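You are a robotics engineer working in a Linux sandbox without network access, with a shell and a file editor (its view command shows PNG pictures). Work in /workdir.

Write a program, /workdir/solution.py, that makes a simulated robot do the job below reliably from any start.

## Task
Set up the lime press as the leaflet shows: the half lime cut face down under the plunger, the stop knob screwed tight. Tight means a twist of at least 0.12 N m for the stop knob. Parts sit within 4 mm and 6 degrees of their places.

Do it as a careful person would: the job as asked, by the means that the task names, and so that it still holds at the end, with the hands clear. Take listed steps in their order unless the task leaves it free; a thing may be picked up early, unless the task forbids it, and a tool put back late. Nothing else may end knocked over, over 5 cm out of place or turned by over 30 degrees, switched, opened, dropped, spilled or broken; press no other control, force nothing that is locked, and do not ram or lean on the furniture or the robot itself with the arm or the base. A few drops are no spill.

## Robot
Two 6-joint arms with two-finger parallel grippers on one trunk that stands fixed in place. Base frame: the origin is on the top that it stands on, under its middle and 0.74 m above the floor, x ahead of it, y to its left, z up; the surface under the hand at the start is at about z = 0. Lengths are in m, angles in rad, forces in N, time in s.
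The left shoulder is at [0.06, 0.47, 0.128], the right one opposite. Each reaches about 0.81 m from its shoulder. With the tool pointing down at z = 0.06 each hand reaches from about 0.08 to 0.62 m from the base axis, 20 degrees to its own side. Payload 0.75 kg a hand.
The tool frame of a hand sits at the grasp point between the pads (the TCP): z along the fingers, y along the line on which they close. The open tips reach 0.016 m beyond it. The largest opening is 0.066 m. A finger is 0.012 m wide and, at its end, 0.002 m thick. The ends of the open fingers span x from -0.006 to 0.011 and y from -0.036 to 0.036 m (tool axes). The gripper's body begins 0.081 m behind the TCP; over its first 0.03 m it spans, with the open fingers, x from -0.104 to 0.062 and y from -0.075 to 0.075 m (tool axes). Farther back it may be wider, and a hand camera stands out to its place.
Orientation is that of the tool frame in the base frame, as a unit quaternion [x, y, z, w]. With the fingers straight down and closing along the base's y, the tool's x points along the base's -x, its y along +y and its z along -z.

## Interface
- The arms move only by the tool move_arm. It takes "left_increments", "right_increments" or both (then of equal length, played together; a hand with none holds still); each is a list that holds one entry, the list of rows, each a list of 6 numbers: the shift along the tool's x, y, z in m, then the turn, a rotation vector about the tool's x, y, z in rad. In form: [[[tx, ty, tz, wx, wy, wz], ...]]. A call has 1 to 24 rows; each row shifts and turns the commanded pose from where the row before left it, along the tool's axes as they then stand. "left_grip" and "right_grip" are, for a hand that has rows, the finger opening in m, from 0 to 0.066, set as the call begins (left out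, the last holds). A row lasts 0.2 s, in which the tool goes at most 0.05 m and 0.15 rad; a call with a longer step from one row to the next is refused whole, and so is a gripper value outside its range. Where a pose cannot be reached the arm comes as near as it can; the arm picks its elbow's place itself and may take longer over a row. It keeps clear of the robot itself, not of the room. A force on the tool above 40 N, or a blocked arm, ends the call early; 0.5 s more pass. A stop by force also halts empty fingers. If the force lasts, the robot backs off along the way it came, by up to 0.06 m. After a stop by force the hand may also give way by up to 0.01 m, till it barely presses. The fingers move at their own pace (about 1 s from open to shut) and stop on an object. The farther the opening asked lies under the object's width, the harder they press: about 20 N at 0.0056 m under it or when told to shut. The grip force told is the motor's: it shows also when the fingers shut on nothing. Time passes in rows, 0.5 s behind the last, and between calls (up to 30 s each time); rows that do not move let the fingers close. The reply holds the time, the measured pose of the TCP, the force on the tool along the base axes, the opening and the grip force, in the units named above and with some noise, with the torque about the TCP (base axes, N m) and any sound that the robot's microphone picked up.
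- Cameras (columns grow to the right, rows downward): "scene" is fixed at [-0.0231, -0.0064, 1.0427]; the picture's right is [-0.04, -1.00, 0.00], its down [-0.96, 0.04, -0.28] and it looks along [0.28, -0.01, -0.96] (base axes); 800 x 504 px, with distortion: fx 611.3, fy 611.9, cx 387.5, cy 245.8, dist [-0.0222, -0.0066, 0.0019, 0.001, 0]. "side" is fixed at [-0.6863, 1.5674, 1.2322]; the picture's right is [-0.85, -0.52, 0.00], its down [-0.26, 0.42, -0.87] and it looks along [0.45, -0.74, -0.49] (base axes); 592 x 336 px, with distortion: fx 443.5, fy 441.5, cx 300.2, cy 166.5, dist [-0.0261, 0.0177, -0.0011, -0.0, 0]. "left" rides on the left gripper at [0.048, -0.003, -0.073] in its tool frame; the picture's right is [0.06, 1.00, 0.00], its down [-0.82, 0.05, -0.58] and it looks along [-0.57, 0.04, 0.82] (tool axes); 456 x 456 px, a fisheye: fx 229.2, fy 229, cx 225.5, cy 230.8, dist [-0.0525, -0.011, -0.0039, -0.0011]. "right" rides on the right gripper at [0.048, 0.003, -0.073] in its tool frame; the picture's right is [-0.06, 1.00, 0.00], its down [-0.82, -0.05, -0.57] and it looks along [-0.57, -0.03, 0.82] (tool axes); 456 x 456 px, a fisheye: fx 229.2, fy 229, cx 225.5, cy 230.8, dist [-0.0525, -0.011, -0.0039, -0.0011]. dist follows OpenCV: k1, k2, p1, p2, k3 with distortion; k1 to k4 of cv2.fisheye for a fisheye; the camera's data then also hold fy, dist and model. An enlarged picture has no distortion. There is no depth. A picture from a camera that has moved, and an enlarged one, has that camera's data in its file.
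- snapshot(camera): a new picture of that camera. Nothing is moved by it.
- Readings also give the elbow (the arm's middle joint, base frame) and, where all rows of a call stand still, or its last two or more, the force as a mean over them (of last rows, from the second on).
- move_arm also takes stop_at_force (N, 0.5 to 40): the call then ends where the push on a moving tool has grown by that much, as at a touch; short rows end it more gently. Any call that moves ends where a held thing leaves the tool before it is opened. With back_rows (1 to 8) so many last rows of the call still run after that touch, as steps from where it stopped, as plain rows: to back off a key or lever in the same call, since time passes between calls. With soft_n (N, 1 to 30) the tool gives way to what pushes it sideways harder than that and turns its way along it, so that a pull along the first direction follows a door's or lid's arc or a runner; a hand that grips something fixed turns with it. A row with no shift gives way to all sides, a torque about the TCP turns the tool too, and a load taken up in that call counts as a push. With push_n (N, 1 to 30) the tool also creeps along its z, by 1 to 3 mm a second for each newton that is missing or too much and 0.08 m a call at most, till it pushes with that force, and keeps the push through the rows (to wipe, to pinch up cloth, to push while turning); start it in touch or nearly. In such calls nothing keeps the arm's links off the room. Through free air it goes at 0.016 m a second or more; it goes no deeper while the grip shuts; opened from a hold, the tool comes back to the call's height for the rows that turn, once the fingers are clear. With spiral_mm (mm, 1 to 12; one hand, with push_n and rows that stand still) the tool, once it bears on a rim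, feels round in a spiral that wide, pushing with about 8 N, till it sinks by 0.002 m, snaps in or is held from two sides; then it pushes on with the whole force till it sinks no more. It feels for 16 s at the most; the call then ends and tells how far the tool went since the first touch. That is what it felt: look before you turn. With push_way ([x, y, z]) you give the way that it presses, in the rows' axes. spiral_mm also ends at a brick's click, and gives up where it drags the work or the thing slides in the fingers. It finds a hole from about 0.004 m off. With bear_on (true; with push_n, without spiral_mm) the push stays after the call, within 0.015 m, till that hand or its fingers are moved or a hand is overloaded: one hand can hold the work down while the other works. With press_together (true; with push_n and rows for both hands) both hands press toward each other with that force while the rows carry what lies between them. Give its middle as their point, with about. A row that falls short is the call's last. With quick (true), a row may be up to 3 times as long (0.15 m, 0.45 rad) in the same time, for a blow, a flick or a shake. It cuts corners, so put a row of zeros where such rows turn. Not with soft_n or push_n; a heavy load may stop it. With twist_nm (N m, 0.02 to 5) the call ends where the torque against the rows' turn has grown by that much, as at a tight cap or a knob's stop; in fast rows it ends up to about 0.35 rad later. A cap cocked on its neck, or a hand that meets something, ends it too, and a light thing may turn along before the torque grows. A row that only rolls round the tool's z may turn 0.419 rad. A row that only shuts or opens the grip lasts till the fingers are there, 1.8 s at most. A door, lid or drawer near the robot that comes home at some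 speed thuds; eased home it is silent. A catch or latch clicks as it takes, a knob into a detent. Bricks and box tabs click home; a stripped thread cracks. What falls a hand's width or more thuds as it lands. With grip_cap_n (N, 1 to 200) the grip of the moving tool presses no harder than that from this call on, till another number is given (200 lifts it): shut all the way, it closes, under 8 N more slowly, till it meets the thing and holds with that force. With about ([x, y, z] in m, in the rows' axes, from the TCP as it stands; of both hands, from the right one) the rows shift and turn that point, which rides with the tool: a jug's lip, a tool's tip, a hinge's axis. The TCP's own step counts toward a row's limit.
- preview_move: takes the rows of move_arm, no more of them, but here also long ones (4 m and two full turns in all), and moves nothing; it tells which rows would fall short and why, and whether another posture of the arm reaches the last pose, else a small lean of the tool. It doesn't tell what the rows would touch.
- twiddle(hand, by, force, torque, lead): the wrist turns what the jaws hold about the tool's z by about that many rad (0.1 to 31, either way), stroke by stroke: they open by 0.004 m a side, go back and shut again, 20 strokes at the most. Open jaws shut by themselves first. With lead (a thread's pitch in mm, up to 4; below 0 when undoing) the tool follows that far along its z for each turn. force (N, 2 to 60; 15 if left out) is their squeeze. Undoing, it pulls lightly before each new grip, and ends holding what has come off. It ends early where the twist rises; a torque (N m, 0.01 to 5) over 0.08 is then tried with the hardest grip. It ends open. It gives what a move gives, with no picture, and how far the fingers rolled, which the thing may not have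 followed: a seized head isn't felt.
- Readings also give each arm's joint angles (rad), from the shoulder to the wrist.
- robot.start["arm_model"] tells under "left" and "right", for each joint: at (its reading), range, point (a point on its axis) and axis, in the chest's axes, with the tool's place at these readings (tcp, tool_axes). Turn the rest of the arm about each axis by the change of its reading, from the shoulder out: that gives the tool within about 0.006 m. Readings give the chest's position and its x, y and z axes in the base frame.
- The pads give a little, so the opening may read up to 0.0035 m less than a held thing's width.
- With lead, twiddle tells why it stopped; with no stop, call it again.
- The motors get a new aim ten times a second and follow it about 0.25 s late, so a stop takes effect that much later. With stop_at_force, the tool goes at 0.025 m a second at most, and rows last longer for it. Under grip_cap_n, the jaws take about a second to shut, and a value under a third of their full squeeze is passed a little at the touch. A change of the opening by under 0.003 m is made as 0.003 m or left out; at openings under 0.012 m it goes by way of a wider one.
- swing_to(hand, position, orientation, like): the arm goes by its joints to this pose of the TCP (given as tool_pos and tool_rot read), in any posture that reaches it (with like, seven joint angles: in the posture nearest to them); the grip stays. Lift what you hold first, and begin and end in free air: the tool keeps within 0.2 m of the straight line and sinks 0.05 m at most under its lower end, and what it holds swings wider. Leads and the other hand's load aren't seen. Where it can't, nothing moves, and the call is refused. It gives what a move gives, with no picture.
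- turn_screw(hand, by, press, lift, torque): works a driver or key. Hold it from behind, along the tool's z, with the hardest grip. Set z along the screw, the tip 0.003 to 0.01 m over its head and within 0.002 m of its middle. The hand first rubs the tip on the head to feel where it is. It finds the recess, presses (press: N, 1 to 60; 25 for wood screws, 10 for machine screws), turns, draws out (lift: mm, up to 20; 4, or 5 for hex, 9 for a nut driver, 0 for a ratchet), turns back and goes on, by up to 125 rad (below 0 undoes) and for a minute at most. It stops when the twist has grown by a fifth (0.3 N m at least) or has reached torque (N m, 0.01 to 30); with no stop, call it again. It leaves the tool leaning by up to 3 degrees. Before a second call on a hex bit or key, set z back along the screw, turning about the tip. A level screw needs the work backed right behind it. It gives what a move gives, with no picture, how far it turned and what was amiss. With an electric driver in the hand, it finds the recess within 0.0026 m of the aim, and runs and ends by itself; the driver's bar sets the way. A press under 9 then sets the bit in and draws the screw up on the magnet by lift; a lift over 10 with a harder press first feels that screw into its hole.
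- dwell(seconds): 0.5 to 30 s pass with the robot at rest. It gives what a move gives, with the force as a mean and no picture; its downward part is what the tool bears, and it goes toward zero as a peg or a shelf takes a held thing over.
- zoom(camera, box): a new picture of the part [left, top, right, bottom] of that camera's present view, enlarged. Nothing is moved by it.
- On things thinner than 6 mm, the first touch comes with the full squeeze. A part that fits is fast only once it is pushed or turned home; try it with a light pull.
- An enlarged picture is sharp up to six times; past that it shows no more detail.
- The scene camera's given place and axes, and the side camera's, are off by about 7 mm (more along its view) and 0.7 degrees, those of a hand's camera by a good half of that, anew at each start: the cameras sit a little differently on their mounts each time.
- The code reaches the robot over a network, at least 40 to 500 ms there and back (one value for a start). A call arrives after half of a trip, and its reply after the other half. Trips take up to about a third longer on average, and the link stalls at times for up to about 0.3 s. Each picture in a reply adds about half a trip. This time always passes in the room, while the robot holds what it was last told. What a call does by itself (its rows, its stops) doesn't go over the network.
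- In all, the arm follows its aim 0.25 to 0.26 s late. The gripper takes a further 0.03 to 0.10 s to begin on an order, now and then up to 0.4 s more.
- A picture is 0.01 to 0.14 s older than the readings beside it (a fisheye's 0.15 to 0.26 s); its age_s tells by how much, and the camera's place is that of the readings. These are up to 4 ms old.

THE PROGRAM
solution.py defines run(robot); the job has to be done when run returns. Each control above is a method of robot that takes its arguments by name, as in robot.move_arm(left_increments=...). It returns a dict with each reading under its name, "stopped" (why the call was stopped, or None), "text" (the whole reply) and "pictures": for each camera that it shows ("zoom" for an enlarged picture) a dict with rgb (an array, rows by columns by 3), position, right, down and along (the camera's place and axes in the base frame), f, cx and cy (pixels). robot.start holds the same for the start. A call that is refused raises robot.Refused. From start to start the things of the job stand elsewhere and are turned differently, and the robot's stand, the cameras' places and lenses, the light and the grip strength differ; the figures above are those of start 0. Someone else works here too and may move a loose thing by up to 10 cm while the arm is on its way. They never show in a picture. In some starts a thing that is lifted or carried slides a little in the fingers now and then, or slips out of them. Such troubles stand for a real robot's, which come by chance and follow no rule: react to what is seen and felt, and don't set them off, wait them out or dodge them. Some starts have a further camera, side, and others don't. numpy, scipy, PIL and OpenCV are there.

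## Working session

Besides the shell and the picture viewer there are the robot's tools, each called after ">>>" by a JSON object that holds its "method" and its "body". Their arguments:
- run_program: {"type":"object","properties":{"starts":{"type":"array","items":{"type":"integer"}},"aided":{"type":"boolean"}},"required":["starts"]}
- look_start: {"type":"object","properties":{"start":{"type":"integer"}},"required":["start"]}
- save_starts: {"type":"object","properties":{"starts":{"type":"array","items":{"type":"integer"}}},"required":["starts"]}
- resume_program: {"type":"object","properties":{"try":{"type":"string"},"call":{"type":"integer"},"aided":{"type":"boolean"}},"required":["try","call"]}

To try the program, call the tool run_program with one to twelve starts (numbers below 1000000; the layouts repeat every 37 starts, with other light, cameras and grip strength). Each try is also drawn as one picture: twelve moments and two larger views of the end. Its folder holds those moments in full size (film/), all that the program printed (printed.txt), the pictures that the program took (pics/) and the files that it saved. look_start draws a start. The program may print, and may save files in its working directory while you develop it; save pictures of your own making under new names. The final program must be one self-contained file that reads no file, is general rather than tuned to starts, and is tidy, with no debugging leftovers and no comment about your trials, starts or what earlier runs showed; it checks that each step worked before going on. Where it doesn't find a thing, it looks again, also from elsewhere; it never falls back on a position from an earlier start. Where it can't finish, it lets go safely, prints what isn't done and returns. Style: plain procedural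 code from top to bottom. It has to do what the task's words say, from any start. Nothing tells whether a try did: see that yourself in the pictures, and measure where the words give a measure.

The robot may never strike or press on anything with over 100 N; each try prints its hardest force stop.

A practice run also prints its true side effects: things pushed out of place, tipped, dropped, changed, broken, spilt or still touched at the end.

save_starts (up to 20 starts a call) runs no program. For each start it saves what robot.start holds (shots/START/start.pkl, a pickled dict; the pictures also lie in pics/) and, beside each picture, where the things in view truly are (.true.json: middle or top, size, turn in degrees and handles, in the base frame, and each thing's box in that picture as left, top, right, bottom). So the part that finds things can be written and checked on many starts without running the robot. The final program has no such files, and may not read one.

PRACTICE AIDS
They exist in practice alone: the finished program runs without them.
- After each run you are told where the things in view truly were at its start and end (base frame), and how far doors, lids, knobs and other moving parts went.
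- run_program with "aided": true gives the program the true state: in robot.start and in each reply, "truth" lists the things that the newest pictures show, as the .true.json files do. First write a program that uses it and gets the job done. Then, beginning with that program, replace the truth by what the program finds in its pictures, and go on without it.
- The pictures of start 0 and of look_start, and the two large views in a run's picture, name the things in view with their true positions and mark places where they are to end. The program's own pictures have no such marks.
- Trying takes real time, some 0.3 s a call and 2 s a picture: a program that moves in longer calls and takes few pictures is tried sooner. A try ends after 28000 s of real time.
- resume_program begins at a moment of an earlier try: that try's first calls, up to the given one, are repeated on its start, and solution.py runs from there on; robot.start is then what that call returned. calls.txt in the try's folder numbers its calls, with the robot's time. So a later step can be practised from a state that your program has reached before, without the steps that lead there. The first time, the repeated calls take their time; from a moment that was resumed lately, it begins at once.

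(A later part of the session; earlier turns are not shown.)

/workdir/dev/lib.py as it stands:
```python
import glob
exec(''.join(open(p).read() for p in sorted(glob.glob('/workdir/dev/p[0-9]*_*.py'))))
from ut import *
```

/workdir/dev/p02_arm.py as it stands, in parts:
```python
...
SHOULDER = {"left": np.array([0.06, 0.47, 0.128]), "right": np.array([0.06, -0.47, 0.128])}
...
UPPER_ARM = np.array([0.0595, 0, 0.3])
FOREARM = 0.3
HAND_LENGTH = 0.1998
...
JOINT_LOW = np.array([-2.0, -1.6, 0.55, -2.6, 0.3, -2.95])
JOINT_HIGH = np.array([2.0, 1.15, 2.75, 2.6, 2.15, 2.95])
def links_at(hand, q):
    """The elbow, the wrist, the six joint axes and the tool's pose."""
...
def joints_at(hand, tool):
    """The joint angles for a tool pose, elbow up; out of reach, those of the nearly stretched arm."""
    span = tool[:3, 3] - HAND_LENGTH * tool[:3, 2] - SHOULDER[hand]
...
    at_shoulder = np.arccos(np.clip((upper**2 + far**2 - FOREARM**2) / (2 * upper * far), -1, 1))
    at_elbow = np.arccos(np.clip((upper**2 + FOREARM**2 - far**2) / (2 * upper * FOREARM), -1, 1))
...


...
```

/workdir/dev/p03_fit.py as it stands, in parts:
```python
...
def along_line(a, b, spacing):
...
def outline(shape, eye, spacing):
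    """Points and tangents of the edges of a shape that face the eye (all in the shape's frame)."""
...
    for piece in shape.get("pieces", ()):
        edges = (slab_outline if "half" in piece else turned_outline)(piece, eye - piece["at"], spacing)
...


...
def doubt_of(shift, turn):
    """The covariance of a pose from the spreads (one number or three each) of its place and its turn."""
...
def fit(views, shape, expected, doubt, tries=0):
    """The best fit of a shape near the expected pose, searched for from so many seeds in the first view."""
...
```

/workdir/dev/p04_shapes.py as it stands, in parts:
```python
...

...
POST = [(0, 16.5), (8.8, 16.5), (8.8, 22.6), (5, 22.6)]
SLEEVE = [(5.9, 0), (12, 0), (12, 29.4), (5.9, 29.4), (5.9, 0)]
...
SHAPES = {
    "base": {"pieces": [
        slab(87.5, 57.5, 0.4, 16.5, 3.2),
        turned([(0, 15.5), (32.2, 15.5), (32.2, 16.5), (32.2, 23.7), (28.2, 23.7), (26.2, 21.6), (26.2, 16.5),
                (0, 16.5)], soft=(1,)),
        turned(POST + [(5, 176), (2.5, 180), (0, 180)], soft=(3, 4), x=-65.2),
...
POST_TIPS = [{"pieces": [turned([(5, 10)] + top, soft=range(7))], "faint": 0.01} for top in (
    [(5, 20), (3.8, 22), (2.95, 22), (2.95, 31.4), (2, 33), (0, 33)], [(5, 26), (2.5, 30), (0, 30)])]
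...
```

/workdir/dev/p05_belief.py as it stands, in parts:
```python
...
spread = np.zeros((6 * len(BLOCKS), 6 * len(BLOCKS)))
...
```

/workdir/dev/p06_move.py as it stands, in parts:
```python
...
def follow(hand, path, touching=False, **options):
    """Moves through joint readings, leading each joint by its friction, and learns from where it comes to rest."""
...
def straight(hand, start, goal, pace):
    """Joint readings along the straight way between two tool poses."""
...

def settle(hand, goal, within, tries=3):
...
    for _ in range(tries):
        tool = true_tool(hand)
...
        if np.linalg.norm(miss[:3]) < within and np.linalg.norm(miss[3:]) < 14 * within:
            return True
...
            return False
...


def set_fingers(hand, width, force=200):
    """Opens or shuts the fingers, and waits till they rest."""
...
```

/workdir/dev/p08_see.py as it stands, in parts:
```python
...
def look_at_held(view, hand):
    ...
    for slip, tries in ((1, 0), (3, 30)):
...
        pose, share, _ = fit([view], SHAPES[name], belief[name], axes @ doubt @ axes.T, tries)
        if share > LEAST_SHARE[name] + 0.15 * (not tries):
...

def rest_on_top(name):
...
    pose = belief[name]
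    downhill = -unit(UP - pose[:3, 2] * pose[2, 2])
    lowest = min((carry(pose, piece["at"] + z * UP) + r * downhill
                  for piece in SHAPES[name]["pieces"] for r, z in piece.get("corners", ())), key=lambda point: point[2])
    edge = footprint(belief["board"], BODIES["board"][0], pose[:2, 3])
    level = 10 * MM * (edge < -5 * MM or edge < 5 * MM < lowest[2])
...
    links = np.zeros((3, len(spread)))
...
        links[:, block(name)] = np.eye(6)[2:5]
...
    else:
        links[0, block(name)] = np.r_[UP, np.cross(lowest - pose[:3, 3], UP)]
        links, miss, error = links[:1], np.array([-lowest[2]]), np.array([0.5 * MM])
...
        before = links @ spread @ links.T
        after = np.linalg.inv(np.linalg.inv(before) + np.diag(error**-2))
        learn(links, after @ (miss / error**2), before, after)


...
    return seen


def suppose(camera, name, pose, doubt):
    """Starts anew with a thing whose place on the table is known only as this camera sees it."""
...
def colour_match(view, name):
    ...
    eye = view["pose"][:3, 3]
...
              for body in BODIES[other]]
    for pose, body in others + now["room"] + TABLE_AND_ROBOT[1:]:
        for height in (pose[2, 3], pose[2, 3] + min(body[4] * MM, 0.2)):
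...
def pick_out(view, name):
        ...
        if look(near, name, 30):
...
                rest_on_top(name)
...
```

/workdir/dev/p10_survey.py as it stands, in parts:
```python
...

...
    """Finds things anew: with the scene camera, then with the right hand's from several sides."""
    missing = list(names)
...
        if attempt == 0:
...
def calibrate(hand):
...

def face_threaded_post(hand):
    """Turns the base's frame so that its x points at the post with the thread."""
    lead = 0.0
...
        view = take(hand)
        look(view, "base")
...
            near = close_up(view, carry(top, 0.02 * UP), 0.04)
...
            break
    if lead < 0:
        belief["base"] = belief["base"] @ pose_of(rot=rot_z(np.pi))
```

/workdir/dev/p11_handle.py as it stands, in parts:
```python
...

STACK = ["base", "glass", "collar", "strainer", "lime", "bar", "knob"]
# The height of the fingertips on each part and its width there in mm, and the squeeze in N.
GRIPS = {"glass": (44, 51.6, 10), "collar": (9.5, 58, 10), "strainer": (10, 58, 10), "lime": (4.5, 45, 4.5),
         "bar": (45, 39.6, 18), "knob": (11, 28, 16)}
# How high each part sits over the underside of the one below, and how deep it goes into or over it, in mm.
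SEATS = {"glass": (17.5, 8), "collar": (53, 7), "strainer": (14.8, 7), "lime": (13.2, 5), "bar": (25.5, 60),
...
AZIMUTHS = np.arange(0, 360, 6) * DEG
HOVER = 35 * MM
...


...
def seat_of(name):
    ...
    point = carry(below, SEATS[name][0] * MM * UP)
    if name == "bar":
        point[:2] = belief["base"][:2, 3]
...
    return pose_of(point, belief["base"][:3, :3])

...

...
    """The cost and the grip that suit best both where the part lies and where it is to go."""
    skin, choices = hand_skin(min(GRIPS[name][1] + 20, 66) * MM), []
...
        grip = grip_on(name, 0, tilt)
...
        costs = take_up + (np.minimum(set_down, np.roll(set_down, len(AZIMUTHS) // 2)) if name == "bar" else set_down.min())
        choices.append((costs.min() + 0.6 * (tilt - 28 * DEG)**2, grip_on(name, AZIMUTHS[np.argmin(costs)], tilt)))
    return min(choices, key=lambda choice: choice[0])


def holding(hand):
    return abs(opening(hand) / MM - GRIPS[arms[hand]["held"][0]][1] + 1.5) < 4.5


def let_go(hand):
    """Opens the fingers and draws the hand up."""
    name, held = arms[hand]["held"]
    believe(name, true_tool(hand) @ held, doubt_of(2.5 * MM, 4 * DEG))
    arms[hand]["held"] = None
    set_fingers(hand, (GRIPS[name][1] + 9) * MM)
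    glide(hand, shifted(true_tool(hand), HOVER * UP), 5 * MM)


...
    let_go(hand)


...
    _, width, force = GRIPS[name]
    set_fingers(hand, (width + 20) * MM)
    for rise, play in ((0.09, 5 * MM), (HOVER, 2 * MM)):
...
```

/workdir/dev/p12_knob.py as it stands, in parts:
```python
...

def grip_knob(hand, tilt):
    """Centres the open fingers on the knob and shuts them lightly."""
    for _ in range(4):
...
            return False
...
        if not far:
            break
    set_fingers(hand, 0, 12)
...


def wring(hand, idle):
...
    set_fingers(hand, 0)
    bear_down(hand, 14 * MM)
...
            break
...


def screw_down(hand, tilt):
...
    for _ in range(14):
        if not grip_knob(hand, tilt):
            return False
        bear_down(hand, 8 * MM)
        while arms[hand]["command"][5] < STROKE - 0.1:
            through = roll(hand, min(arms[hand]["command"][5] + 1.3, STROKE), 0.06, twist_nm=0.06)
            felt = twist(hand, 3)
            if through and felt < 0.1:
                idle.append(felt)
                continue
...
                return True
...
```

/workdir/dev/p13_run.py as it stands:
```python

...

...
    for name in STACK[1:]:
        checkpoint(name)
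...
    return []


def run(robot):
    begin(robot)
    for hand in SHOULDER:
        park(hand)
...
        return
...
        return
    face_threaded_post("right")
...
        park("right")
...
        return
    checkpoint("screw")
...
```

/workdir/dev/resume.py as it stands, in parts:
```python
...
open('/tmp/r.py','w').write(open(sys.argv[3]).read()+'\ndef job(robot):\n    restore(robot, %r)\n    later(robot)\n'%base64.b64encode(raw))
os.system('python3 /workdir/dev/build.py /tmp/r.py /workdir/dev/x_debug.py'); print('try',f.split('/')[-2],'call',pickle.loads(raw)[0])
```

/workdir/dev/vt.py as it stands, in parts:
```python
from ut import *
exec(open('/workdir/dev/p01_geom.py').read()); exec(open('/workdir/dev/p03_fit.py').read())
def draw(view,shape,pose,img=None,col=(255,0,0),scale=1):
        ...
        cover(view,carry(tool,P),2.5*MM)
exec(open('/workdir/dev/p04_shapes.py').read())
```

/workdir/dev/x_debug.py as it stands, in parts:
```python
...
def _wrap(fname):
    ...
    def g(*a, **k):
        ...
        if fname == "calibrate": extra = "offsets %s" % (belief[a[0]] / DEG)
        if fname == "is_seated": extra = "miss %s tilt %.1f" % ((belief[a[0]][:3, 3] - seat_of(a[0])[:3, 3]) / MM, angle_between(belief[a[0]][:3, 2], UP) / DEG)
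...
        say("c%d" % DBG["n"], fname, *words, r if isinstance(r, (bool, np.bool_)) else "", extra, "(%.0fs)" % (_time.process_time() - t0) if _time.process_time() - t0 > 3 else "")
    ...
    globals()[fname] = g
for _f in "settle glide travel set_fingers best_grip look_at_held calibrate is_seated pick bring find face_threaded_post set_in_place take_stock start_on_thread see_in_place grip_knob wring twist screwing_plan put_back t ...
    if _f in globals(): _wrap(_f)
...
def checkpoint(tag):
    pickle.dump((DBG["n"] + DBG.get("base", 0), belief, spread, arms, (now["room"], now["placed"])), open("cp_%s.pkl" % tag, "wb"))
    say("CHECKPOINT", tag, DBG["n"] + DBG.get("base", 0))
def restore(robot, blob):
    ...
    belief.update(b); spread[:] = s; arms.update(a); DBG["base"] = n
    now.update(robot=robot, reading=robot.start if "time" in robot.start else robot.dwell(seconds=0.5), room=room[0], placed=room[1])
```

```bash
cd /workdir/dev; python3 - <<'E'
def sub(f,a,b,n=1):
    s=open(f).read(); assert s.count(a)>=1,(f,a); open(f,'w').write(s.replace(a,b) if n==0 else s.replace(a,b,n))
sub('p02_arm.py','JOINT_LOW = np.array([-2.0, -1.6, 0.36,','JOINT_LOW = np.array([-2.0, -1.6, 0.55,')
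sub('p02_arm.py','HAND_LENGTH = 0.1998\n','HAND_LENGTH = 0.1998\nSTRETCH = 0.6005\n')
sub('p02_arm.py','''    upper, bend, far = np.linalg.norm(UPPER_ARM), np.arctan2(UPPER_ARM[0], UPPER_ARM[2]), np.linalg.norm(span)
''','''    upper, bend = np.linalg.norm(UPPER_ARM), np.arctan2(UPPER_ARM[0], UPPER_ARM[2])
    far = min(np.linalg.norm(span), STRETCH)
''')
sub('p02_arm.py','those of the stretched arm','those of the nearly stretched arm')
sub('p03_fit.py','''    found = [along_line(a, b, spacing) for a, b in shape.get("lines", ())]
''','''    found = [(np.zeros((0, 3)),) * 2] + [along_line(a, b, spacing) for a, b in shape.get("lines", ())]
''')
sub('p06_move.py',open('p06_move.py').read().split('def settle')[1].split('def set_fingers')[0],'''(hand, goal, within, tries=3):
    """Brings the tool to rest at a pose. It always comes from above, so that the joints slide rather than jerk."""
    above = shifted(goal, 6 * MM * UP)
    for _ in range(tries):
        tool = true_tool(hand)
        miss = gap(goal, tool)
        if np.linalg.norm(miss[:3]) < within and np.linalg.norm(miss[3:]) < 14 * within:
            return True
        path = straight(hand, tool, above, 5 * MM)
        if not follow(hand, path + path[-1:] + straight(hand, above, goal, 2.1 * MM)):
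            return False
    return np.linalg.norm(gap(goal, true_tool(hand))[:3]) < 3 * within


''')
sub('p08_see.py','''        doubt = doubt_of(np.array([2 * slip, 1, 2 * slip]) * MM, np.array([2, 4 * slip, 2]) * DEG)
''','''        turn = np.array([2, 4 * slip, 2]) * (0.15 * slip if name == "lime" else 1)
        doubt = doubt_of(np.array([2 * slip, 1, 2 * slip]) * MM, turn * DEG)
''')
s=open('p08_see.py').read()
a=s.index('def rest_on_top'); b=s.index('def suppose')
s=s[:a]+'''def rest_on_top(name):
    """Takes in that a loose part rests on the board or the table, and flat unless it leans on an edge."""
    pose = belief[name]
    downhill = -unit(UP - pose[:3, 2] * pose[2, 2])
    lowest = min((carry(pose, piece["at"] + z * UP) + r * downhill
                  for piece in SHAPES[name]["pieces"] for r, z in piece.get("corners", ())), key=lambda point: point[2])
    edge = footprint(belief["board"], BODIES["board"][0], pose[:2, 3])
    level = 10 * MM * (edge < -5 * MM or edge < 5 * MM < lowest[2])
    off = {top: footprint(belief[top], BODIES[top][0], carry(pose, skin_of(name))[:, :2]).min() > 3 * MM
           for top in ("board", "base")}
    links = np.zeros((3, len(spread)))
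    if off["base"] and (level or off["board"]):
        links[:, block(name)] = np.eye(6)[2:5]
        miss = np.r_[level - pose[2, 3], np.cross(pose[:3, 2], UP)[:2]]
        error = np.array([0.2 * MM, 0.2 * DEG, 0.2 * DEG])
    else:
        links[0, block(name)] = np.r_[UP, np.cross(lowest - pose[:3, 3], UP)]
        links, miss, error = links[:1], np.array([-lowest[2]]), np.array([0.5 * MM])
    if abs(miss[0]) < (12 if off["base"] else 6) * MM and pose[2, 2] > (0.95 if len(miss) > 1 else 0.8):
        before = links @ spread @ links.T
        after = np.linalg.inv(np.linalg.inv(before) + np.diag(error**-2))
        learn(links, after @ (miss / error**2), before, after)


def follow_base(view, play):
    """Looks at the base, which may have been pushed by so much, and takes along what stands on it."""
    riders = {name: inverse(belief["base"]) @ belief[name] for name in now["placed"]}
    loosen("base", doubt_of((play, play, 0), (0, 0, 12 * play)))
    seen = look(view, "base", 12)
    for name, pose in riders.items():
        belief[name] = belief["base"] @ pose
    return seen


'''+s[b:]
s=s.replace('if name in GRIPS and "board" in belief:','if name in GRIPS and "board" in belief and "base" in belief:')
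s=s.replace('''    others = [(belief[other], body) for other in BODIES if other in belief and other not in (name, "board")
              for body in BODIES[other]]
''','''    grounds = ("board",) if name in ("bar", "glass", "strainer") else ("board", "base")
    others = [(belief[other], body) for other in BODIES if other in belief and other not in (name, *grounds)
              for body in BODIES[other]]
''')
open('p08_see.py','w').write(s)

s=open('p10_survey.py').read()
a=s.index('def face_threaded_post')
s=s[:a]+'''def face_threaded_post(hand):
    """Turns the base's frame so that its x points at the post with the thread."""
    lead = 0.0
    for side in (None, 0.8, -0.8, 0):
        if side is not None:
            travel(hand, lookout(hand, belief["base"][:3, 3] + 0.14 * UP, 0.22, side))
        view = take(hand)
        look(view, "base")
        for end in (1, -1):
            top = belief["base"] @ pose_of((end * POST_X, 0, 0.15))
            near = close_up(view, carry(top, 0.02 * UP), 0.04)
            threaded, plain = (fit([near], tip, top, doubt_of(1.2 * MM, 0.5 * DEG), 12)[1] for tip in POST_TIPS)
            lead += end * (threaded - plain) * (min(threaded, plain) > 0)
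        if abs(lead) > 0.35:
            break
    if lead < 0:
        belief["base"] = belief["base"] @ pose_of(rot=rot_z(np.pi))
'''
s=s.replace('''def find(names):
    """Finds things anew: with the scene camera, then with the right hand's from several sides."""
    missing = list(names)
    for attempt in range(5):''','''def find(names, attempts=5):
    """Finds things anew: with the scene camera, then with the right hand's from several sides."""
    missing = list(names)
    for attempt in range(attempts):''').replace('''    print("Not found:", ", ".join(missing))
''','')
open('p10_survey.py','w').write(s)
sub('p04_shapes.py','POST = [','POST_X = 65.2 * MM\nPOST = [')

s=open('p11_handle.py').read()
s=s.replace('"lime", "bar"]\n','"lime", "bar", "knob"]\n',1).replace('"knob": (11, 28, 12)}','"knob": (11, 28, 16)}')
s=s.replace('''"bar": (25.5, 60)}''','''"bar": (25.5, 60),
         "knob": (53.3, 13)}''')
s=s.replace('''    if name == "bar":
        point[:2] = belief["base"][:2, 3]
''','''    if name == "bar":
        point[:2] = belief["base"][:2, 3]
    if name == "knob":
        point = carry(belief["base"], (POST_X, 0, THREAD_START))
''').replace('HOVER = 35 * MM\n','HOVER = 35 * MM\nTHREAD_START = 178.3 * MM\n')
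a=s.index('def best_grip'); 
s=s[:a]+'''def best_grip(hand, name):
    """The cost and the grip that suit best both where the part lies and where it is to go."""
    skin, choices = hand_skin(min(GRIPS[name][1] + 20, 66) * MM), []
    around, around_seat = solids(), solids([name])
    for tilt in np.arange(0, 46, 5) * DEG:
        grip = grip_on(name, 0, tilt)
        take_up = costs_round(hand, belief[name], grip, HOVER, skin, around)
        set_down = costs_round(hand, seat_of(name), grip, (SEATS[name][1] + 16) * MM, skin, around_seat)
        costs = take_up + (np.minimum(set_down, np.roll(set_down, len(AZIMUTHS) // 2)) if name == "bar" else set_down.min())
        choices.append((costs.min() + 0.6 * (tilt - 28 * DEG)**2, grip_on(name, AZIMUTHS[np.argmin(costs)], tilt)))
    return min(choices, key=lambda choice: choice[0])


def holding(hand):
    return abs(opening(hand) / MM - GRIPS[arms[hand]["held"][0]][1] + 1.5) < 4.5


def let_go(hand):
    """Opens the fingers and draws the hand up."""
    name, held = arms[hand]["held"]
    believe(name, true_tool(hand) @ held, doubt_of(2.5 * MM, 4 * DEG))
    arms[hand]["held"] = None
    set_fingers(hand, (GRIPS[name][1] + 9) * MM)
    glide(hand, shifted(true_tool(hand), HOVER * UP), 5 * MM)


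def put_back(hand):
    """Empties the hand: what it still holds is set down where it came from."""
    if holding(hand):
        goal = arms[hand]["source"] @ inverse(arms[hand]["held"][1])
        travel(hand, shifted(goal, HOVER * UP))
        lower(hand, goal, 0)
    let_go(hand)


def pick(hand, name):
    """Takes up a part in a way that lets it be set in its place."""
    _, width, force = GRIPS[name]
    set_fingers(hand, (width + 20) * MM)
    for rise, play in ((0.09, 5 * MM), (HOVER, 2 * MM)):
        cost, grip = best_grip(hand, name)
        if cost > (60 if rise == HOVER else 1e5):
            return False
        above = [belief[name] @ shifted(grip, r * UP) for r in np.linspace(rise, HOVER, 4)]
        travel(hand, next((tool for tool in above if joint_room(joints_for(hand, tool)).min() >= 0), above[-1]))
        loosen("board", doubt_of((1 * MM, 1 * MM, 0), (0, 0, 0.3 * DEG)))
        loosen(name, doubt_of((play, play, 0.1 * play), 3 * play))
        view = take(hand)
        look(view, "board")
        if not look(view, name, 20):
            return False
        if width < 50:
            look(close_up(view, carry(belief[name], 15 * MM * UP), 0.04), name)
        rest_on_top(name)
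    settle(hand, belief[name] @ shifted(grip, HOVER * UP), 2 * MM, 2)
    glide(hand, belief[name] @ shifted(grip, 6 * MM * UP), 5 * MM)
    glide(hand, belief[name] @ grip, 2.1 * MM)
    settle(hand, belief[name] @ grip, 1.4 * MM, 2)
    above = shifted(true_tool(hand), HOVER * belief[name][:3, 2])
    held = inverse(true_tool(hand)) @ belief[name]
    set_fingers(hand, 0, force)
    held[1, 3] -= carry(held, GRIPS[name][0] * MM * UP)[1]
    arms[hand].update(held=(name, held), source=belief[name])
    if not holding(hand):
        let_go(hand)
        return False
    if glide(hand, above, 5 * MM) and check_hold(hand):
        return True
    put_back(hand)
    return False


def check_hold(hand, guides=()):
    """Measures the held part, and with it the things it is to be set on, of which it has to see one."""
    name, view = arms[hand]["held"][0], take(hand)
    if not (holding(hand) and look_at_held(view, hand)):
        return False
    seen = [guide for guide in guides if look(view, guide, 12)]
    if name in ("lime", "knob"):
        near = close_up(view, carry(belief[name], 5 * MM * UP), 0.033)
        look_at_held(near, hand)
        if seen and name == "lime":
            look(near, seen[-1])
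    return holding(hand) and (bool(seen) or not guides)


def bring(hand, name):
    """Brings the held part over its seat, checking both by eye. Gives the tool's pose for the part in its seat."""
    depth, guides = SEATS[name][1] * MM, ["base"] + now["placed"][-2:]
    skin, grip = hand_skin(min(GRIPS[name][1] + 9, 66) * MM), inverse(arms[hand]["held"][1])
    step = len(AZIMUTHS) // 2 if name == "bar" else 1
    costs = costs_round(hand, seat_of(name), grip, depth + 10 * MM, skin, solids(), step)
    turn = AZIMUTHS[::step][np.argmin(costs)]
    facing = heading((seat_of(name) @ pose_of(rot=rot_z(turn)) @ grip)[:3, 1])
    for attempt in range(5):
        grip = inverse(arms[hand]["held"][1])
        if name != "bar":
            turn = facing - heading((seat_of(name) @ grip)[:3, 1])
        goal = seat_of(name) @ pose_of(rot=rot_z(turn)) @ grip
        above = shifted(goal, depth * UP + (6 if attempt else 16) * MM * UP)
        miss = gap(above, true_tool(hand))
        if attempt > 1 and np.linalg.norm(miss[:3]) < (0.5 + 0.6 * attempt) * MM and np.linalg.norm(miss[3:]) < 2 * DEG:
            return goal
        if costs.min() > 1e5 or not (settle(hand, above, 1 * MM, 2) or holding(hand) if attempt else travel(hand, above)):
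            return None
        if not check_hold(hand, guides):
            return None
    return None


def lower(hand, goal, gap_left):
    """Lowers the held part till it hangs just over its seat, and no farther than lets the fingers open."""
    skin, things = hand_skin(opening(hand) + 6 * MM), solids()
    while gap_left < 7 * MM and clearances(hand, joints_for(hand, shifted(goal, gap_left * UP)), skin, things).min() < 0:
        gap_left += 0.5 * MM
    for height in (gap_left + 6 * MM, gap_left):
        glide(hand, shifted(goal, height * UP), 2.5 * MM, touching=height < 6 * MM)
    return holding(hand)


def start_on_thread(hand, goal):
    """Presses the held knob over the post's tip, feeling round for it if need be. Tells whether it went on."""
    low = shifted(goal, -4 * MM * UP)
    glide(hand, shifted(goal, 7 * MM * UP), 2.5 * MM)
    glide(hand, low, 1.5 * MM, touching=True)
    for radius in (0, 1.5 * MM, 2.5 * MM, 3.5 * MM):
        if radius:
            ring = [shifted(low, radius * rot_z(a)[:, 0]) for a in np.arange(20) * np.pi / 10] + [low]
            follow(hand, [joints_for(hand, pose) for pose in ring], touching=True)
        if true_tool(hand)[2, 3] < goal[2, 3] + 2.4 * MM:
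            break
    return check_hold(hand, ["base"]) and abs(belief["knob"][2, 3] - seat_of("knob")[2, 3]) < 2.6 * MM


def see_in_place(hand, name, play=1 * MM):
    """Looks for a part where it belongs, and tells whether it is thereabouts."""
    view = take(hand)
    follow_base(view, play)
    seat = seat_of(name)
    if name == "knob":
        believe(name, shifted(seat, -3 * MM * UP), doubt_of((1 * MM, 1 * MM, 3 * MM), 0.5 * DEG))
        view = close_up(view, carry(seat, 12 * MM * UP), 0.035)
    else:
        facing = heading(belief[name][:3, 0]) if name in belief else heading(seat[:3, 0])
        believe(name, pose_of(seat[:3, 3], rot_z(facing)), doubt_of(3 * MM, 4 * DEG))
    tie(name, np.diag([1, 1, 1, 0, 0, 0]) @ np.eye(len(spread))[block("base")])
    return look(view, name, 20)


def is_seated(name):
    miss = belief[name][:3, 3] - seat_of(name)[:3, 3]
    high_enough = miss[2] > (-9 if name == "knob" else -2.5) * MM
    return (np.linalg.norm(miss[:2]) < 3.6 * MM and miss[2] < 2.5 * MM and high_enough
            and angle_between(belief[name][:3, 2], UP) < (8 if name == "lime" else 5) * DEG)


def set_in_place(name):
    """Puts one part in its place with the right hand, and looks whether it sits there."""
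    if not pick("right", name):
        return False
    goal = bring("right", name)
    if goal is None or not (start_on_thread("right", goal) if name == "knob" else lower("right", goal, 1.2 * MM)):
        put_back("right")
        return False
    let_go("right")
    return see_in_place("right", name) and is_seated(name)


def take_stock(name):
    """After a setback: sees where the base and this part now are. Tells whether it found both."""
    travel("right", lookout("right", belief["base"][:3, 3] + 0.08 * UP, 0.26, 0.4))
    if not follow_base(take("right"), 8 * MM):
        return False
    park("right")
    if find([name], 1):
        return True
    for side in (0.5, -0.5):
        travel("right", lookout("right", seat_of(name)[:3, 3], 0.22, side))
        if see_in_place("right", name):
            return True
    park("right")
    return find([name])
'''
open('p11_handle.py','w').write(s)

s=open('p12_knob.py').read()
a=s.index('def grip_knob')
s=s[:a]+'''def grip_knob(hand, tilt):
    """Centres the open fingers on the knob and shuts them lightly."""
    for _ in range(4):
        if not see_in_place(hand, "knob", 2 * MM):
            return False
        goal = screwing_pose(hand, tilt)
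        far = np.linalg.norm(gap(goal, true_tool(hand))[:3]) > 12 * MM
        settle(hand, goal, 0.9 * MM)
        if not far:
            break
    set_fingers(hand, 0, 12)
    return abs(opening(hand) - 27 * MM) < 4 * MM


def wring(hand, idle):
    """Turns on a little with the hardest grip. Gives the twist that this took, beyond the idle one."""
    set_fingers(hand, 0)
    bear_down(hand, 14 * MM)
    for _ in range(9):
        roll(hand, arms[hand]["command"][5] + 0.04, 0.02)
        felt = twist(hand, 5) - idle
        if felt > 1.7 * TIGHT:
            break
    return (felt + twist(hand, 5) - idle) / 2


def screw_down(hand, tilt):
    """Turns the knob stroke by stroke, and tells whether it got tight."""
    idle = [0.04]
    for _ in range(14):
        if not grip_knob(hand, tilt):
            return False
        bear_down(hand, 8 * MM)
        while arms[hand]["command"][5] < STROKE - 0.1:
            through = roll(hand, min(arms[hand]["command"][5] + 1.3, STROKE), 0.06, twist_nm=0.06)
            felt = twist(hand, 3)
            if through and felt < 0.1:
                idle.append(felt)
                continue
            if wring(hand, np.mean(idle)) > 1.15 * TIGHT:
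                return True
            break
        set_fingers(hand, 42 * MM)
        roll(hand, -STROKE, 0.13)
    return False


def tighten():
    """Screws the knob tight with the hand that suits, and takes that hand away."""
    hand, tilt = screwing_plan()
    if hand == "left":
        park("right")
        calibrate("left")
    set_fingers(hand, 42 * MM)
    travel(hand, shifted(screwing_pose(hand, tilt), 25 * MM * UP))
    tight = screw_down(hand, tilt)
    set_fingers(hand, 42 * MM)
    glide(hand, shifted(true_tool(hand), 25 * MM * UP), 5 * MM)
    park(hand)
    return tight
'''
open('p12_knob.py','w').write(s)
open('p13_run.py','w').write('''

# ---------------------------------------------------------------- the job

def assemble():
    """Sets the parts in their places in the leaflet's order. Gives those that it could not place."""
    setbacks = 0
    for name in STACK[1:]:
        checkpoint(name)
        while not (name in belief and is_seated(name) or set_in_place(name)):
            setbacks += 1
            if setbacks > 8 or not take_stock(name):
                return STACK[STACK.index(name):]
        now["placed"].append(name)
    return []


def run(robot):
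    begin(robot)
    for hand in SHOULDER:
        park(hand)
    things = ["board", "base", "lime", "collar", "bar", "knob", "strainer", "glass"]
    if not find(things):
        print("Not done: could not find the", ", ".join(name for name in things if name not in belief))
        return
    if not calibrate("right"):
        print("Not done: the hand's camera could not make out the base")
        return
    face_threaded_post("right")
    left_over = assemble()
    if left_over:
        park("right")
        print("Not done: could not place the", ", ".join(left_over))
        return
    checkpoint("screw")
    if not tighten():
        print("Not done: the stop knob is not tight")
''')
s=open('x_debug.py').read()
s=s.replace('"settle glide travel set_fingers best_grip look_at_held calibrate is_seated pick bring find face_threaded_post stack screw_on hand_over"','"settle glide travel set_fingers best_grip look_at_held calibrate is_seated pick bring find face_threaded_post set_in_place take_stock start_on_thread see_in_place grip_knob wring twist screwing_plan put_back tighten"')
s=s.replace('''(belief[a[1]][:3, 3] - seat_of(a[1])[:3, 3]) / MM, angle_between(belief[a[1]][:3, 2], UP) / DEG)''','''(belief[a[0]][:3, 3] - seat_of(a[0])[:3, 3]) / MM, angle_between(belief[a[0]][:3, 2], UP) / DEG)
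        if fname in ("wring", "twist"): extra = "%.3f q5 %.2f lag %.3f tool %s" % (r, joints(a[0])[5], arms[a[0]]["command"][5] - joints(a[0])[5], true_tool(a[0])[:3, 3] / MM)
        if fname == "screwing_plan": extra = "%s %.0f" % (r[0], r[1] / DEG)
        if fname == "grip_knob": extra = "bottom %.1f base %s %.1f" % (belief["knob"][2, 3] / MM, belief["base"][:2, 3] / MM, heading(belief["base"][:3, 0]) / DEG)''')
s=s.replace('belief, spread, arms, now["room"])','belief, spread, arms, (now["room"], now["placed"]))').replace('room=room)','room=room[0], placed=room[1])')
open('x_debug.py','w').write(s)
E
python3 build.py x_debug.py; python3 -c "import ast;ast.parse(open('/workdir/solution.py').read())"; python3 -m pyflakes /workdir/solution.py 2>&1 | head
```

```text
1549 lines
python3.13: No module named pyflakes
```

>>> {"method": "run_program", "body": {"starts": [1,2,3,30], "aided": true}}

```text
start 1: the program ran to its end; ended at 714 s after 349 calls; force stops 0; side effects: none; picture: runs/026_start1/film.png
truly, at the start (base frame, m): lime press base middle [0.3, 0.058, 0.092], turned 89.0 degrees; juice glass middle [0.242, -0.425, 0.03], turned -120.0 degrees; drip collar middle [0.388, -0.363, 0.017], turned -159.0 degrees; pip strainer middle [0.217, -0.274, 0.019], turned -7.0 degrees; half lime middle [0.299, -0.155, 0.023], turned -85.0 degrees; plunger bar middle [0.42, -0.141, 0.042], turned 67.0 degrees; stop knob middle [0.334, -0.261, 0.024], turned 85.0 degrees; press board middle [0.326, -0.215, 0.005], turned -95.0 degrees; lime press leaflet middle [0.602, 0.094, 0.133], turned -92.0 degrees
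truly, at the end (base frame, m): lime press base middle [0.3, 0.058, 0.092], turned 89.0 degrees; juice glass middle [0.299, 0.057, 0.048], turned 8.0 degrees; drip collar middle [0.299, 0.058, 0.082], turned -62.0 degrees; pip strainer middle [0.299, 0.059, 0.095], turned -93.0 degrees; half lime middle [0.299, -0.153, 0.023], turned -87.0 degrees; plunger bar middle [0.421, -0.142, 0.042], turned 67.0 degrees; stop knob middle [0.335, -0.261, 0.024], turned 85.0 degrees; press board middle [0.326, -0.215, 0.005], turned -95.0 degrees
Not done: could not place the lime, bar, knob

start 2: the program ran to its end; ended at 1053 s after 436 calls; force stops 0; side effects: none; picture: runs/026_start2/film.png
truly, at the start (base frame, m): lime press base middle [0.334, 0.015, 0.092], turned 38.0 degrees; juice glass middle [0.211, -0.333, 0.03], turned 121.0 degrees; drip collar middle [0.249, -0.478, 0.011], turned -99.0 degrees; pip strainer middle [0.458, -0.263, 0.019], turned -169.0 degrees; half lime middle [0.265, -0.206, 0.023], turned -161.0 degrees; plunger bar middle [0.481, -0.397, 0.032], turned 88.0 degrees; stop knob middle [0.305, -0.329, 0.024], turned 142.0 degrees; press board middle [0.354, -0.283, 0.005], turned -92.0 degrees
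truly, at the end (base frame, m): lime press base middle [0.331, 0.015, 0.092], turned 39.0 degrees; juice glass middle [0.332, 0.016, 0.048], turned -165.0 degrees; drip collar middle [0.332, 0.018, 0.082], turned -97.0 degrees; pip strainer middle [0.265, -0.064, 0.019], turned 145.0 degrees; half lime middle [0.332, 0.018, 0.094], turned 44.0 degrees; plunger bar middle [0.332, 0.015, 0.139], turned 39.0 degrees; stop knob middle [0.304, -0.328, 0.024], turned 142.0 degrees; press board middle [0.353, -0.283, 0.005], turned -93.0 degrees
Not done: could not place the bar, knob

start 3: the program ran to its end; ended at 1243 s after 545 calls; force stops 1, the hardest at 40 N; side effects: none; picture: runs/026_start3/film.png
truly, at the start (base frame, m): lime press base middle [0.33, 0.038, 0.092], turned -33.0 degrees; juice glass middle [0.19, -0.107, 0.03], turned 7.0 degrees; drip collar middle [0.328, -0.358, 0.021], turned 114.0 degrees; pip strainer middle [0.234, -0.428, 0.009], turned 19.0 degrees; half lime middle [0.191, -0.26, 0.013], turned -178.0 degrees; plunger bar middle [0.403, -0.172, 0.042], turned 180.0 degrees; stop knob middle [0.374, -0.275, 0.024], turned 54.0 degrees; press board middle [0.346, -0.271, 0.005], turned -92.0 degrees
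truly, at the end (base frame, m): lime press base middle [0.352, 0.061, 0.092], turned -11.0 degrees; juice glass middle [0.352, 0.061, 0.048], turned 52.0 degrees; drip collar middle [0.351, 0.061, 0.082], turned 69.0 degrees; pip strainer middle [0.351, 0.061, 0.095], turned -177.0 degrees; half lime middle [0.35, 0.061, 0.112], turned -81.0 degrees; plunger bar middle [0.351, 0.061, 0.157], turned 169.0 degrees; stop knob middle [0.416, 0.048, 0.186], turned 6.0 degrees; press board middle [0.346, -0.27, 0.005], turned -92.0 degrees

start 30: the program ran to its end; ended at 268 s after 107 calls; force stops 1, the hardest at 49 N; side effects: none; picture: runs/026_start30/film.png
truly, at the start (base frame, m): lime press base middle [0.215, 0.1, 0.092], turned 105.0 degrees; juice glass middle [0.281, -0.338, 0.03], turned -57.0 degrees; drip collar middle [0.224, -0.054, 0.021], turned 26.0 degrees; pip strainer middle [0.137, -0.184, 0.016], turned 1.0 degrees; half lime middle [0.178, -0.387, 0.013], turned 177.0 degrees; plunger bar middle [0.404, -0.128, 0.038], turned 180.0 degrees; stop knob middle [0.252, -0.173, 0.024], turned 61.0 degrees; press board middle [0.257, -0.178, 0.005], turned -90.0 degrees; lime press leaflet middle [0.506, 0.152, 0.133], turned -87.0 degrees
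truly, at the end (base frame, m): lime press base middle [0.203, 0.051, 0.092], turned 136.0 degrees; juice glass middle [0.275, -0.33, 0.036], turned -31.0 degrees; drip collar middle [0.241, -0.078, 0.021], turned 15.0 degrees; pip strainer middle [0.137, -0.186, 0.016], turned -2.0 degrees; half lime middle [0.178, -0.387, 0.013], turned 177.0 degrees; plunger bar middle [0.405, -0.13, 0.038], turned -179.0 degrees; stop knob middle [0.252, -0.176, 0.024], turned 61.0 degrees
Not done: could not place the glass, collar, strainer, lime, bar, knob
```

```bash
cd /workdir/dev; cat > L <<'E'
#!/bin/bash
# L run [from_time to_time [all]]
f=$(ls -d /workdir/runs/$1 /workdir/runs/$1* 2>/dev/null | head -1)/debug.txt
if [ -z "$2" ]; then grep -E "STOPPED|REFUSED|TEXT|CHECKPOINT|False|is_seated.*True|screwing_plan|wring|Error" $f | grep -vE " settle |is_seated.*False.*miss \[ *-?[0-9]{2,}" | sed -e 's/(the readings are.*//; s/; the commanded.*//; s/ right / /' | cut -c1-130
else awk -v a=$2 -v b=$3 '$1+0>=a && $1+0<=b' $f | { if [ -z "$4" ]; then grep -vE " glide | twist | fit right board"; else grep -E "$4"; fi; } | sed -e 's/(the readings are.*//; s/; the commanded.*//; s/ right / /; s/  */ /g; s/\[ /[/g' | cut -c1-170; fi
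E
chmod +x L; ./L 026_start30 | head -20; ./L 026_start30 0 110
```

```text
  53.0 CHECKPOINT glass 31
  96.4 STOPPED move_arm stopped in row 13 (right hand): the force on the tool passed its limit at 49 N 
  99.4 c47 travel False miss [-34.6   4.  -61. ] [-2.4  4.3 -2.5] at [247.2  96.6 159.9] F [-0.5, -7.1, -2.6] 
 127.9 c55 set_in_place glass False  (7s)
 247.7 c101 set_in_place glass False  (10s)
 259.2 c104 take_stock glass False  
 13.4 #0 c8 fit scene board share 0.88 n 134 step [3.1 -0.4 0.7] [-0.1 0. -2.3] | vs truth [16.1 -12.4 0.7] tilt 0.1/0.0
 13.4 #1 c9 fit scene base share 0.73 n 537 step [3.1 -0.5 -4.8] [-0.5 -0.6 0.6] | vs truth [15.1 -7.7 -5.3] tilt 0.8/0.0
 13.4 #2 c10 fit scene lime share 0.93 n 125 step [1.1 -5.6 4. ] [-1.2 -1. 0. ] | vs truth [4.8 -2.3 3.5] tilt 1.6/0.0
 13.4 #3 c11 fit scene collar share 0.81 n 705 step [-3.9 -0.4 4.3] [-0.5 -1.1 0. ] | vs truth [5.9 -0.3 2.9] tilt 1.2/0.0
 13.4 #4 c12 fit scene bar share 0.75 n 520 step [2. 1. 7.9] [-0. 4.3 -0.5] | vs truth [2.4 1. 1.8] tilt 4.3/4.0
 13.4 #5 c13 fit scene knob share 0.89 n 71 step [-1.6 1.8 -1.5] [-3.7 -6.4 -0. ] | vs truth [2.9 -0.3 -1.6] tilt 7.4/0.0
 13.4 #6 c14 fit scene strainer share 0.59 n 468 step [0.8 5. 19.9] [-7.5 -5.5 -0. ] | vs truth [-3.1 4.2 16.3] tilt 9.3/21.0
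 13.4 #7 c15 fit scene glass share 0.92 n 504 step [-2.9 3.3 -0.3] [-0.2 -0.1 0. ] | vs truth [2. -0.6 -0.3] tilt 0.3/0.0
 13.4 c15 find True (9s)
 29.4 c17 travel True miss [1.4 -1.4 9.3] [1.2 0. -0.2] at [189.6 -8.6 281.4] F [-2.8, -9.4, -5.1] 
 29.4 #10 c18 fit base share 0.76 n 361 step [1. 0.2 -1.8] [-0. -0.5 0. ] | vs truth [2.4 3.2 -2.3] tilt 0.5/0.0
 29.4 #11 c18 fit base share 0.76 n 361 step [0.1 0.1 0. ] [0. -0.1 0.1] | vs truth [1.2 2.3 -0.5] tilt 0.1/0.0
 36.8 c19 travel True miss [0.2 -0.5 4.7] [0.5 0.5 -0.2] at [275.8 6.9 194.1] F [1.6, 2.1, 3.7] 
 36.8 #13 c20 fit base share 0.73 n 382 step [-1. -0.6 1.8] [0.2 -0. 0.1] | vs truth [-0. 1.1 1.3] tilt 0.2/0.0
 44.6 c22 travel True miss [0.5 0.3 -0.7] [0. -0.1 -0.3] at [190.2 -8.3 199.5] F [2.8, 9.1, 2.0] 
 44.6 #15 c23 fit base share 0.70 n 414 step [0.9 1.5 0.5] [-0. -0.2 -0.1] | vs truth [1.3 3.4 -0. ] tilt 0.2/0.0
 44.6 c23 calibrate True offsets [-0.5 -0.1 0.1 1. 0.2 0.7] (4s)
 44.6 #16 c24 fit base share 0.70 n 414 step [-0. 0.1 -0.1] [-0. -0. 0.] | vs truth [0.1 2.1 -0.6] tilt 0.0/0.0
 44.6 #17 c25 fit other share 0.48 n 67 step [-0.1 0.4 0.5] [-0. 0.1 -0. ] 
 44.6 #18 c25 fit other share 0.51 n 60 step [0.3 -0.3 -0.5] [-0. -0. -0.] 
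 44.6 #19 c26 fit other share 0.51 n 72 step [-0.3 0.3 0.5] [-0. 0. 0.] 
 44.6 #20 c26 fit other share 0.85 n 59 step [-0.2 0.4 0.9] [-0. -0. 0.] 
 53.0 c28 travel True miss [-0.9 -0.4 1.3] [0.5 -0. 0.3] at [261.4 32.6 250.6] F [-8.0, -10.6, -6.6] 
 53.0 #21 c29 fit base share 0.77 n 365 step [-0.4 -0.6 0.8] [0. -0.1 -0. ] | vs truth [-0.4 1.4 0.3] tilt 0.1/0.0
 53.0 #22 c30 fit other share 0.86 n 72 step [-0.9 -0.2 0.5] [0. -0. -0.] 
 53.0 #23 c30 fit other share 0.50 n 59 step [0.3 0.4 0.5] [-0. 0. -0.] 
 53.0 #24 c31 fit other share 0.57 n 57 step [0.1 -1. -0.8] [0.1 -0. -0. ] 
 53.0 #25 c31 fit other share 0.98 n 45 step [-0.6 -0.2 0.3] [0. -0. -0.] 
 53.0 c31 face_threaded_post 
 53.0 CHECKPOINT glass 31
 53.0 c31 is_seated glass False miss [63.7 -440.9 -17.5] tilt 0.1 
 55.1 c32 set_fingers 71.6 -> 66.1 F 0.0 
 55.1 c32 best_grip glass cost 3.99 tilt 25 az -240 
 64.9 c34 travel True miss [0.3 0.5 -2.8] [-0.2 0.6 0. ] at [280.1 -342.4 151.7] F [6.9, 2.5, 1.8] 
 64.9 #27 c35 fit glass share 0.82 n 165 step [1.5 2.7 0.2] [0.1 -0.3 0. ] | vs truth [0.1 1.8 0.2] tilt 0.3/0.0
 64.9 c35 best_grip glass cost 3.89 tilt 25 az -240 
 68.7 c36 travel True miss [0.1 0.9 1. ] [0.2 0.5 -0.2] at [282.5 -340.4 92.9] F [1.4, -0.5, 4.0] 
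 68.7 #29 c37 fit glass share 0.81 n 225 step [0.2 0.1 0.5] [0. 0. 0.] | vs truth [0. 1.8 0.5] tilt 0.2/0.0
 68.7 c37 settle True miss [0.2 1. 1. ] [0.2 0.5 -0.2] at [282.3 -340.4 92.9] F [1.4, -0.5, 4.0] 
 72.4 c39 settle True miss [-0.6 -0.2 -0.4] [0.2 -0. 0.1] at [283.2 -339.2 59.3] F [0.8, 0.3, 3.7] 
 76.0 c41 set_fingers 0.0 -> 51.5 F 10.1 
 78.3 #30 c43 fit glass share 0.78 n 222 step [0.4 -0.7 1.8] [0.1 -0.1 -0. ] | vs truth [-0.9 2.4 1. ] tilt 0.8/0.0
 78.3 c43 look_at_held True tip in part [-1.5 2.9 43.8] tilt 24.8 roll 0.2 
 78.3 c43 pick glass True (3s)
 96.4 STOPPED move_arm stopped in row 13 (right hand): the force on the tool passed its limit at 49 N 
 99.4 c47 travel False miss [-34.6 4. -61. ] [-2.4 4.3 -2.5] at [247.2 96.6 159.9] F [-0.5, -7.1, -2.6] 
 99.4 c47 bring glass 
```

View /workdir/runs/026_start30/film.png

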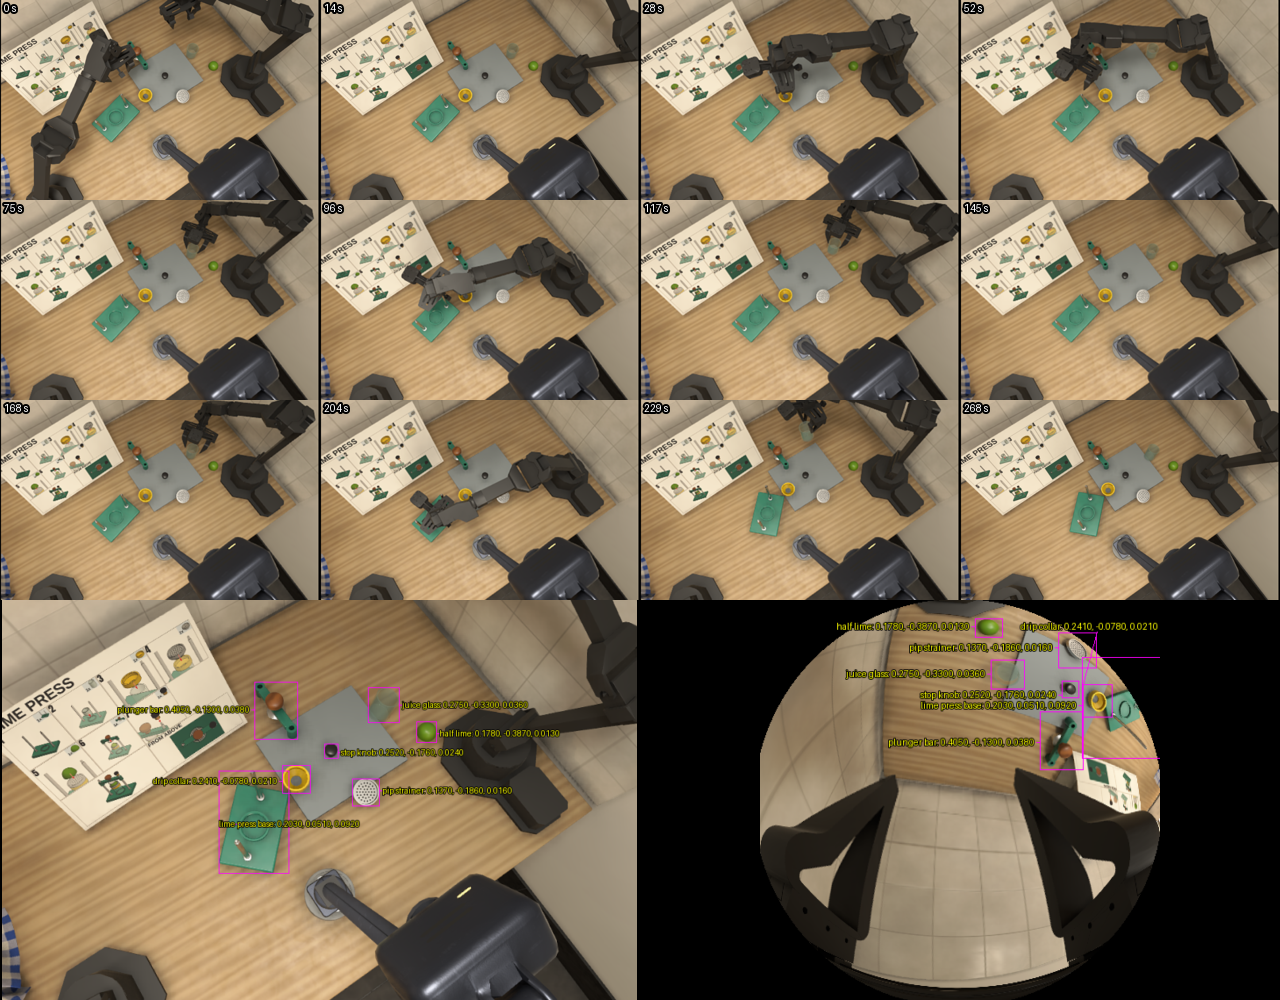

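```bash
cd /workdir/dev; cat >> lib.py <<'E'
np.set_printoptions(precision=1,suppress=True,linewidth=220)
def run_dir(r): return (glob.glob(f'/workdir/runs/{r}')+glob.glob(f'/workdir/runs/{r}*'))[0]
def load_cp(r,tag):
    n,b,s,a,room=pickle.load(open(run_dir(r)+f'/cp_{tag}.pkl','rb'))
    belief.clear(); belief.update(b); spread[:]=s; arms.update(a); now.update(room=room[0],placed=room[1])
def load_view(r,k):
    v=pickle.load(open(run_dir(r)+'/views.pkl','rb'))[k]
    belief.clear(); belief.update(v['belief']); now['reading']=v['reading']
    for h in v['held']: arms[h]['held']=v['held'][h]
    return v
def names_of(leaving_out=()):
    held=[a['held'][0] for a in arms.values() if a['held']]
    return [n+str(i) for n in BODIES for i,b in enumerate(BODIES[n]) if n in belief and n not in leaving_out and n not in held]+['table','trunk','s1','s2','s3','s4','wall','leaflet','x']
def audit(hand,path,width,every=1):
    skin=hand_skin(width,arms[hand]['held']); things=solids(); N=names_of()
    for q in path[::every]:
        c=clearances(hand,q,skin,things); k=np.argmin(c); t=true_tool(hand,q)
        elbow,wrist,_,_=links_at(hand,q+belief[hand]); pts=np.concatenate([carry(t,skin),np.linspace(wrist,elbow,10)])
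        j=np.argmin(distances(things,pts)[k])
        print(t[:3,3]/MM,'q',q.round(2).tolist(),N[k],'%.1f'%(c[k]/MM),skin[j]/MM if j<len(skin) else 'arm')
E
cat > k1.py <<'E'
from lib import *
r='026_start30'; load_cp(r,'glass'); load_view(r,30)
M=pickle.load(open(run_dir(r)+'/moves.pkl','rb'))
m=[m for m in M if m['n']==43][0]
audit('right',m['aim'][0][-24:],0.0515,2); print(len(m['aim'][0]), len(m['commands']))
print(belief['base'][:3,3],heading(belief['base'][:3,0])/DEG)
E
python3 k1.py; grep -n "" ../runs/026_start30/calls.txt | sed -n 44,49p | cut -c1-200
```

```text
[339.  -40.5 196.6] q [1.07, 0.48, 1.0, -0.19, 1.55, 0.24] leaflet 27.1 [-21. -75. -79.]
[328.6 -22.2 192.4] q [1.11, 0.51, 0.97, -0.21, 1.54, 0.34] leaflet 31.9 [-108.  -23.  -92.]
[316.9  -4.1 188.1] q [1.16, 0.55, 0.93, -0.24, 1.53, 0.43] leaflet 37.8 [-108.  -23.  -92.]
[304.   13.5 183.8] q [1.2, 0.58, 0.9, -0.26, 1.52, 0.53] base2 24.5 [ 22.   43.1 -28.6]
[290.   30.8 179.4] q [1.25, 0.61, 0.87, -0.29, 1.51, 0.63] base2 15.9 [ 19.   36.2 -20.4]
[274.8  47.5 174.9] q [1.29, 0.64, 0.83, -0.31, 1.5, 0.73] base2 11.1 [43.8  8.2 45. ]
[258.4  63.6 170.4] q [1.33, 0.67, 0.8, -0.34, 1.49, 0.82] base2 1.9 [45.  -1.8 44.5]
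[240.9  79.  165.8] q [1.38, 0.7, 0.77, -0.36, 1.48, 0.92] base2 -3.0 [ 19.  -32.1 -20.4]
[222.3  93.6 161.2] q [1.42, 0.73, 0.73, -0.39, 1.47, 1.02] base2 7.3 [  2.9 -40.3 -20.4]
[212.7 100.6 148.9] q [1.44, 0.74, 0.76, -0.4, 1.43, 1.08] trunk 4.0 [  45.   -19.3 -235. ]
[212.7 100.6 128.9] q [1.44, 0.74, 0.84, -0.4, 1.36, 1.11] trunk 4.0 [  45.   -19.3 -235. ]
[212.7 100.6 108.9] q [1.44, 0.74, 0.9, -0.41, 1.3, 1.13] trunk 4.0 [  45.   -19.3 -235. ]
84 84
[ 0.2  0.1 -0. ] 104.48838224764316
44:44 85.6 s move_arm
45:45 91.0 s move_arm
46:46 96.4 s move_arm
47:47 99.4 s move_arm
48:48 106.1 s move_arm
49:49 111.5 s move_arm
```

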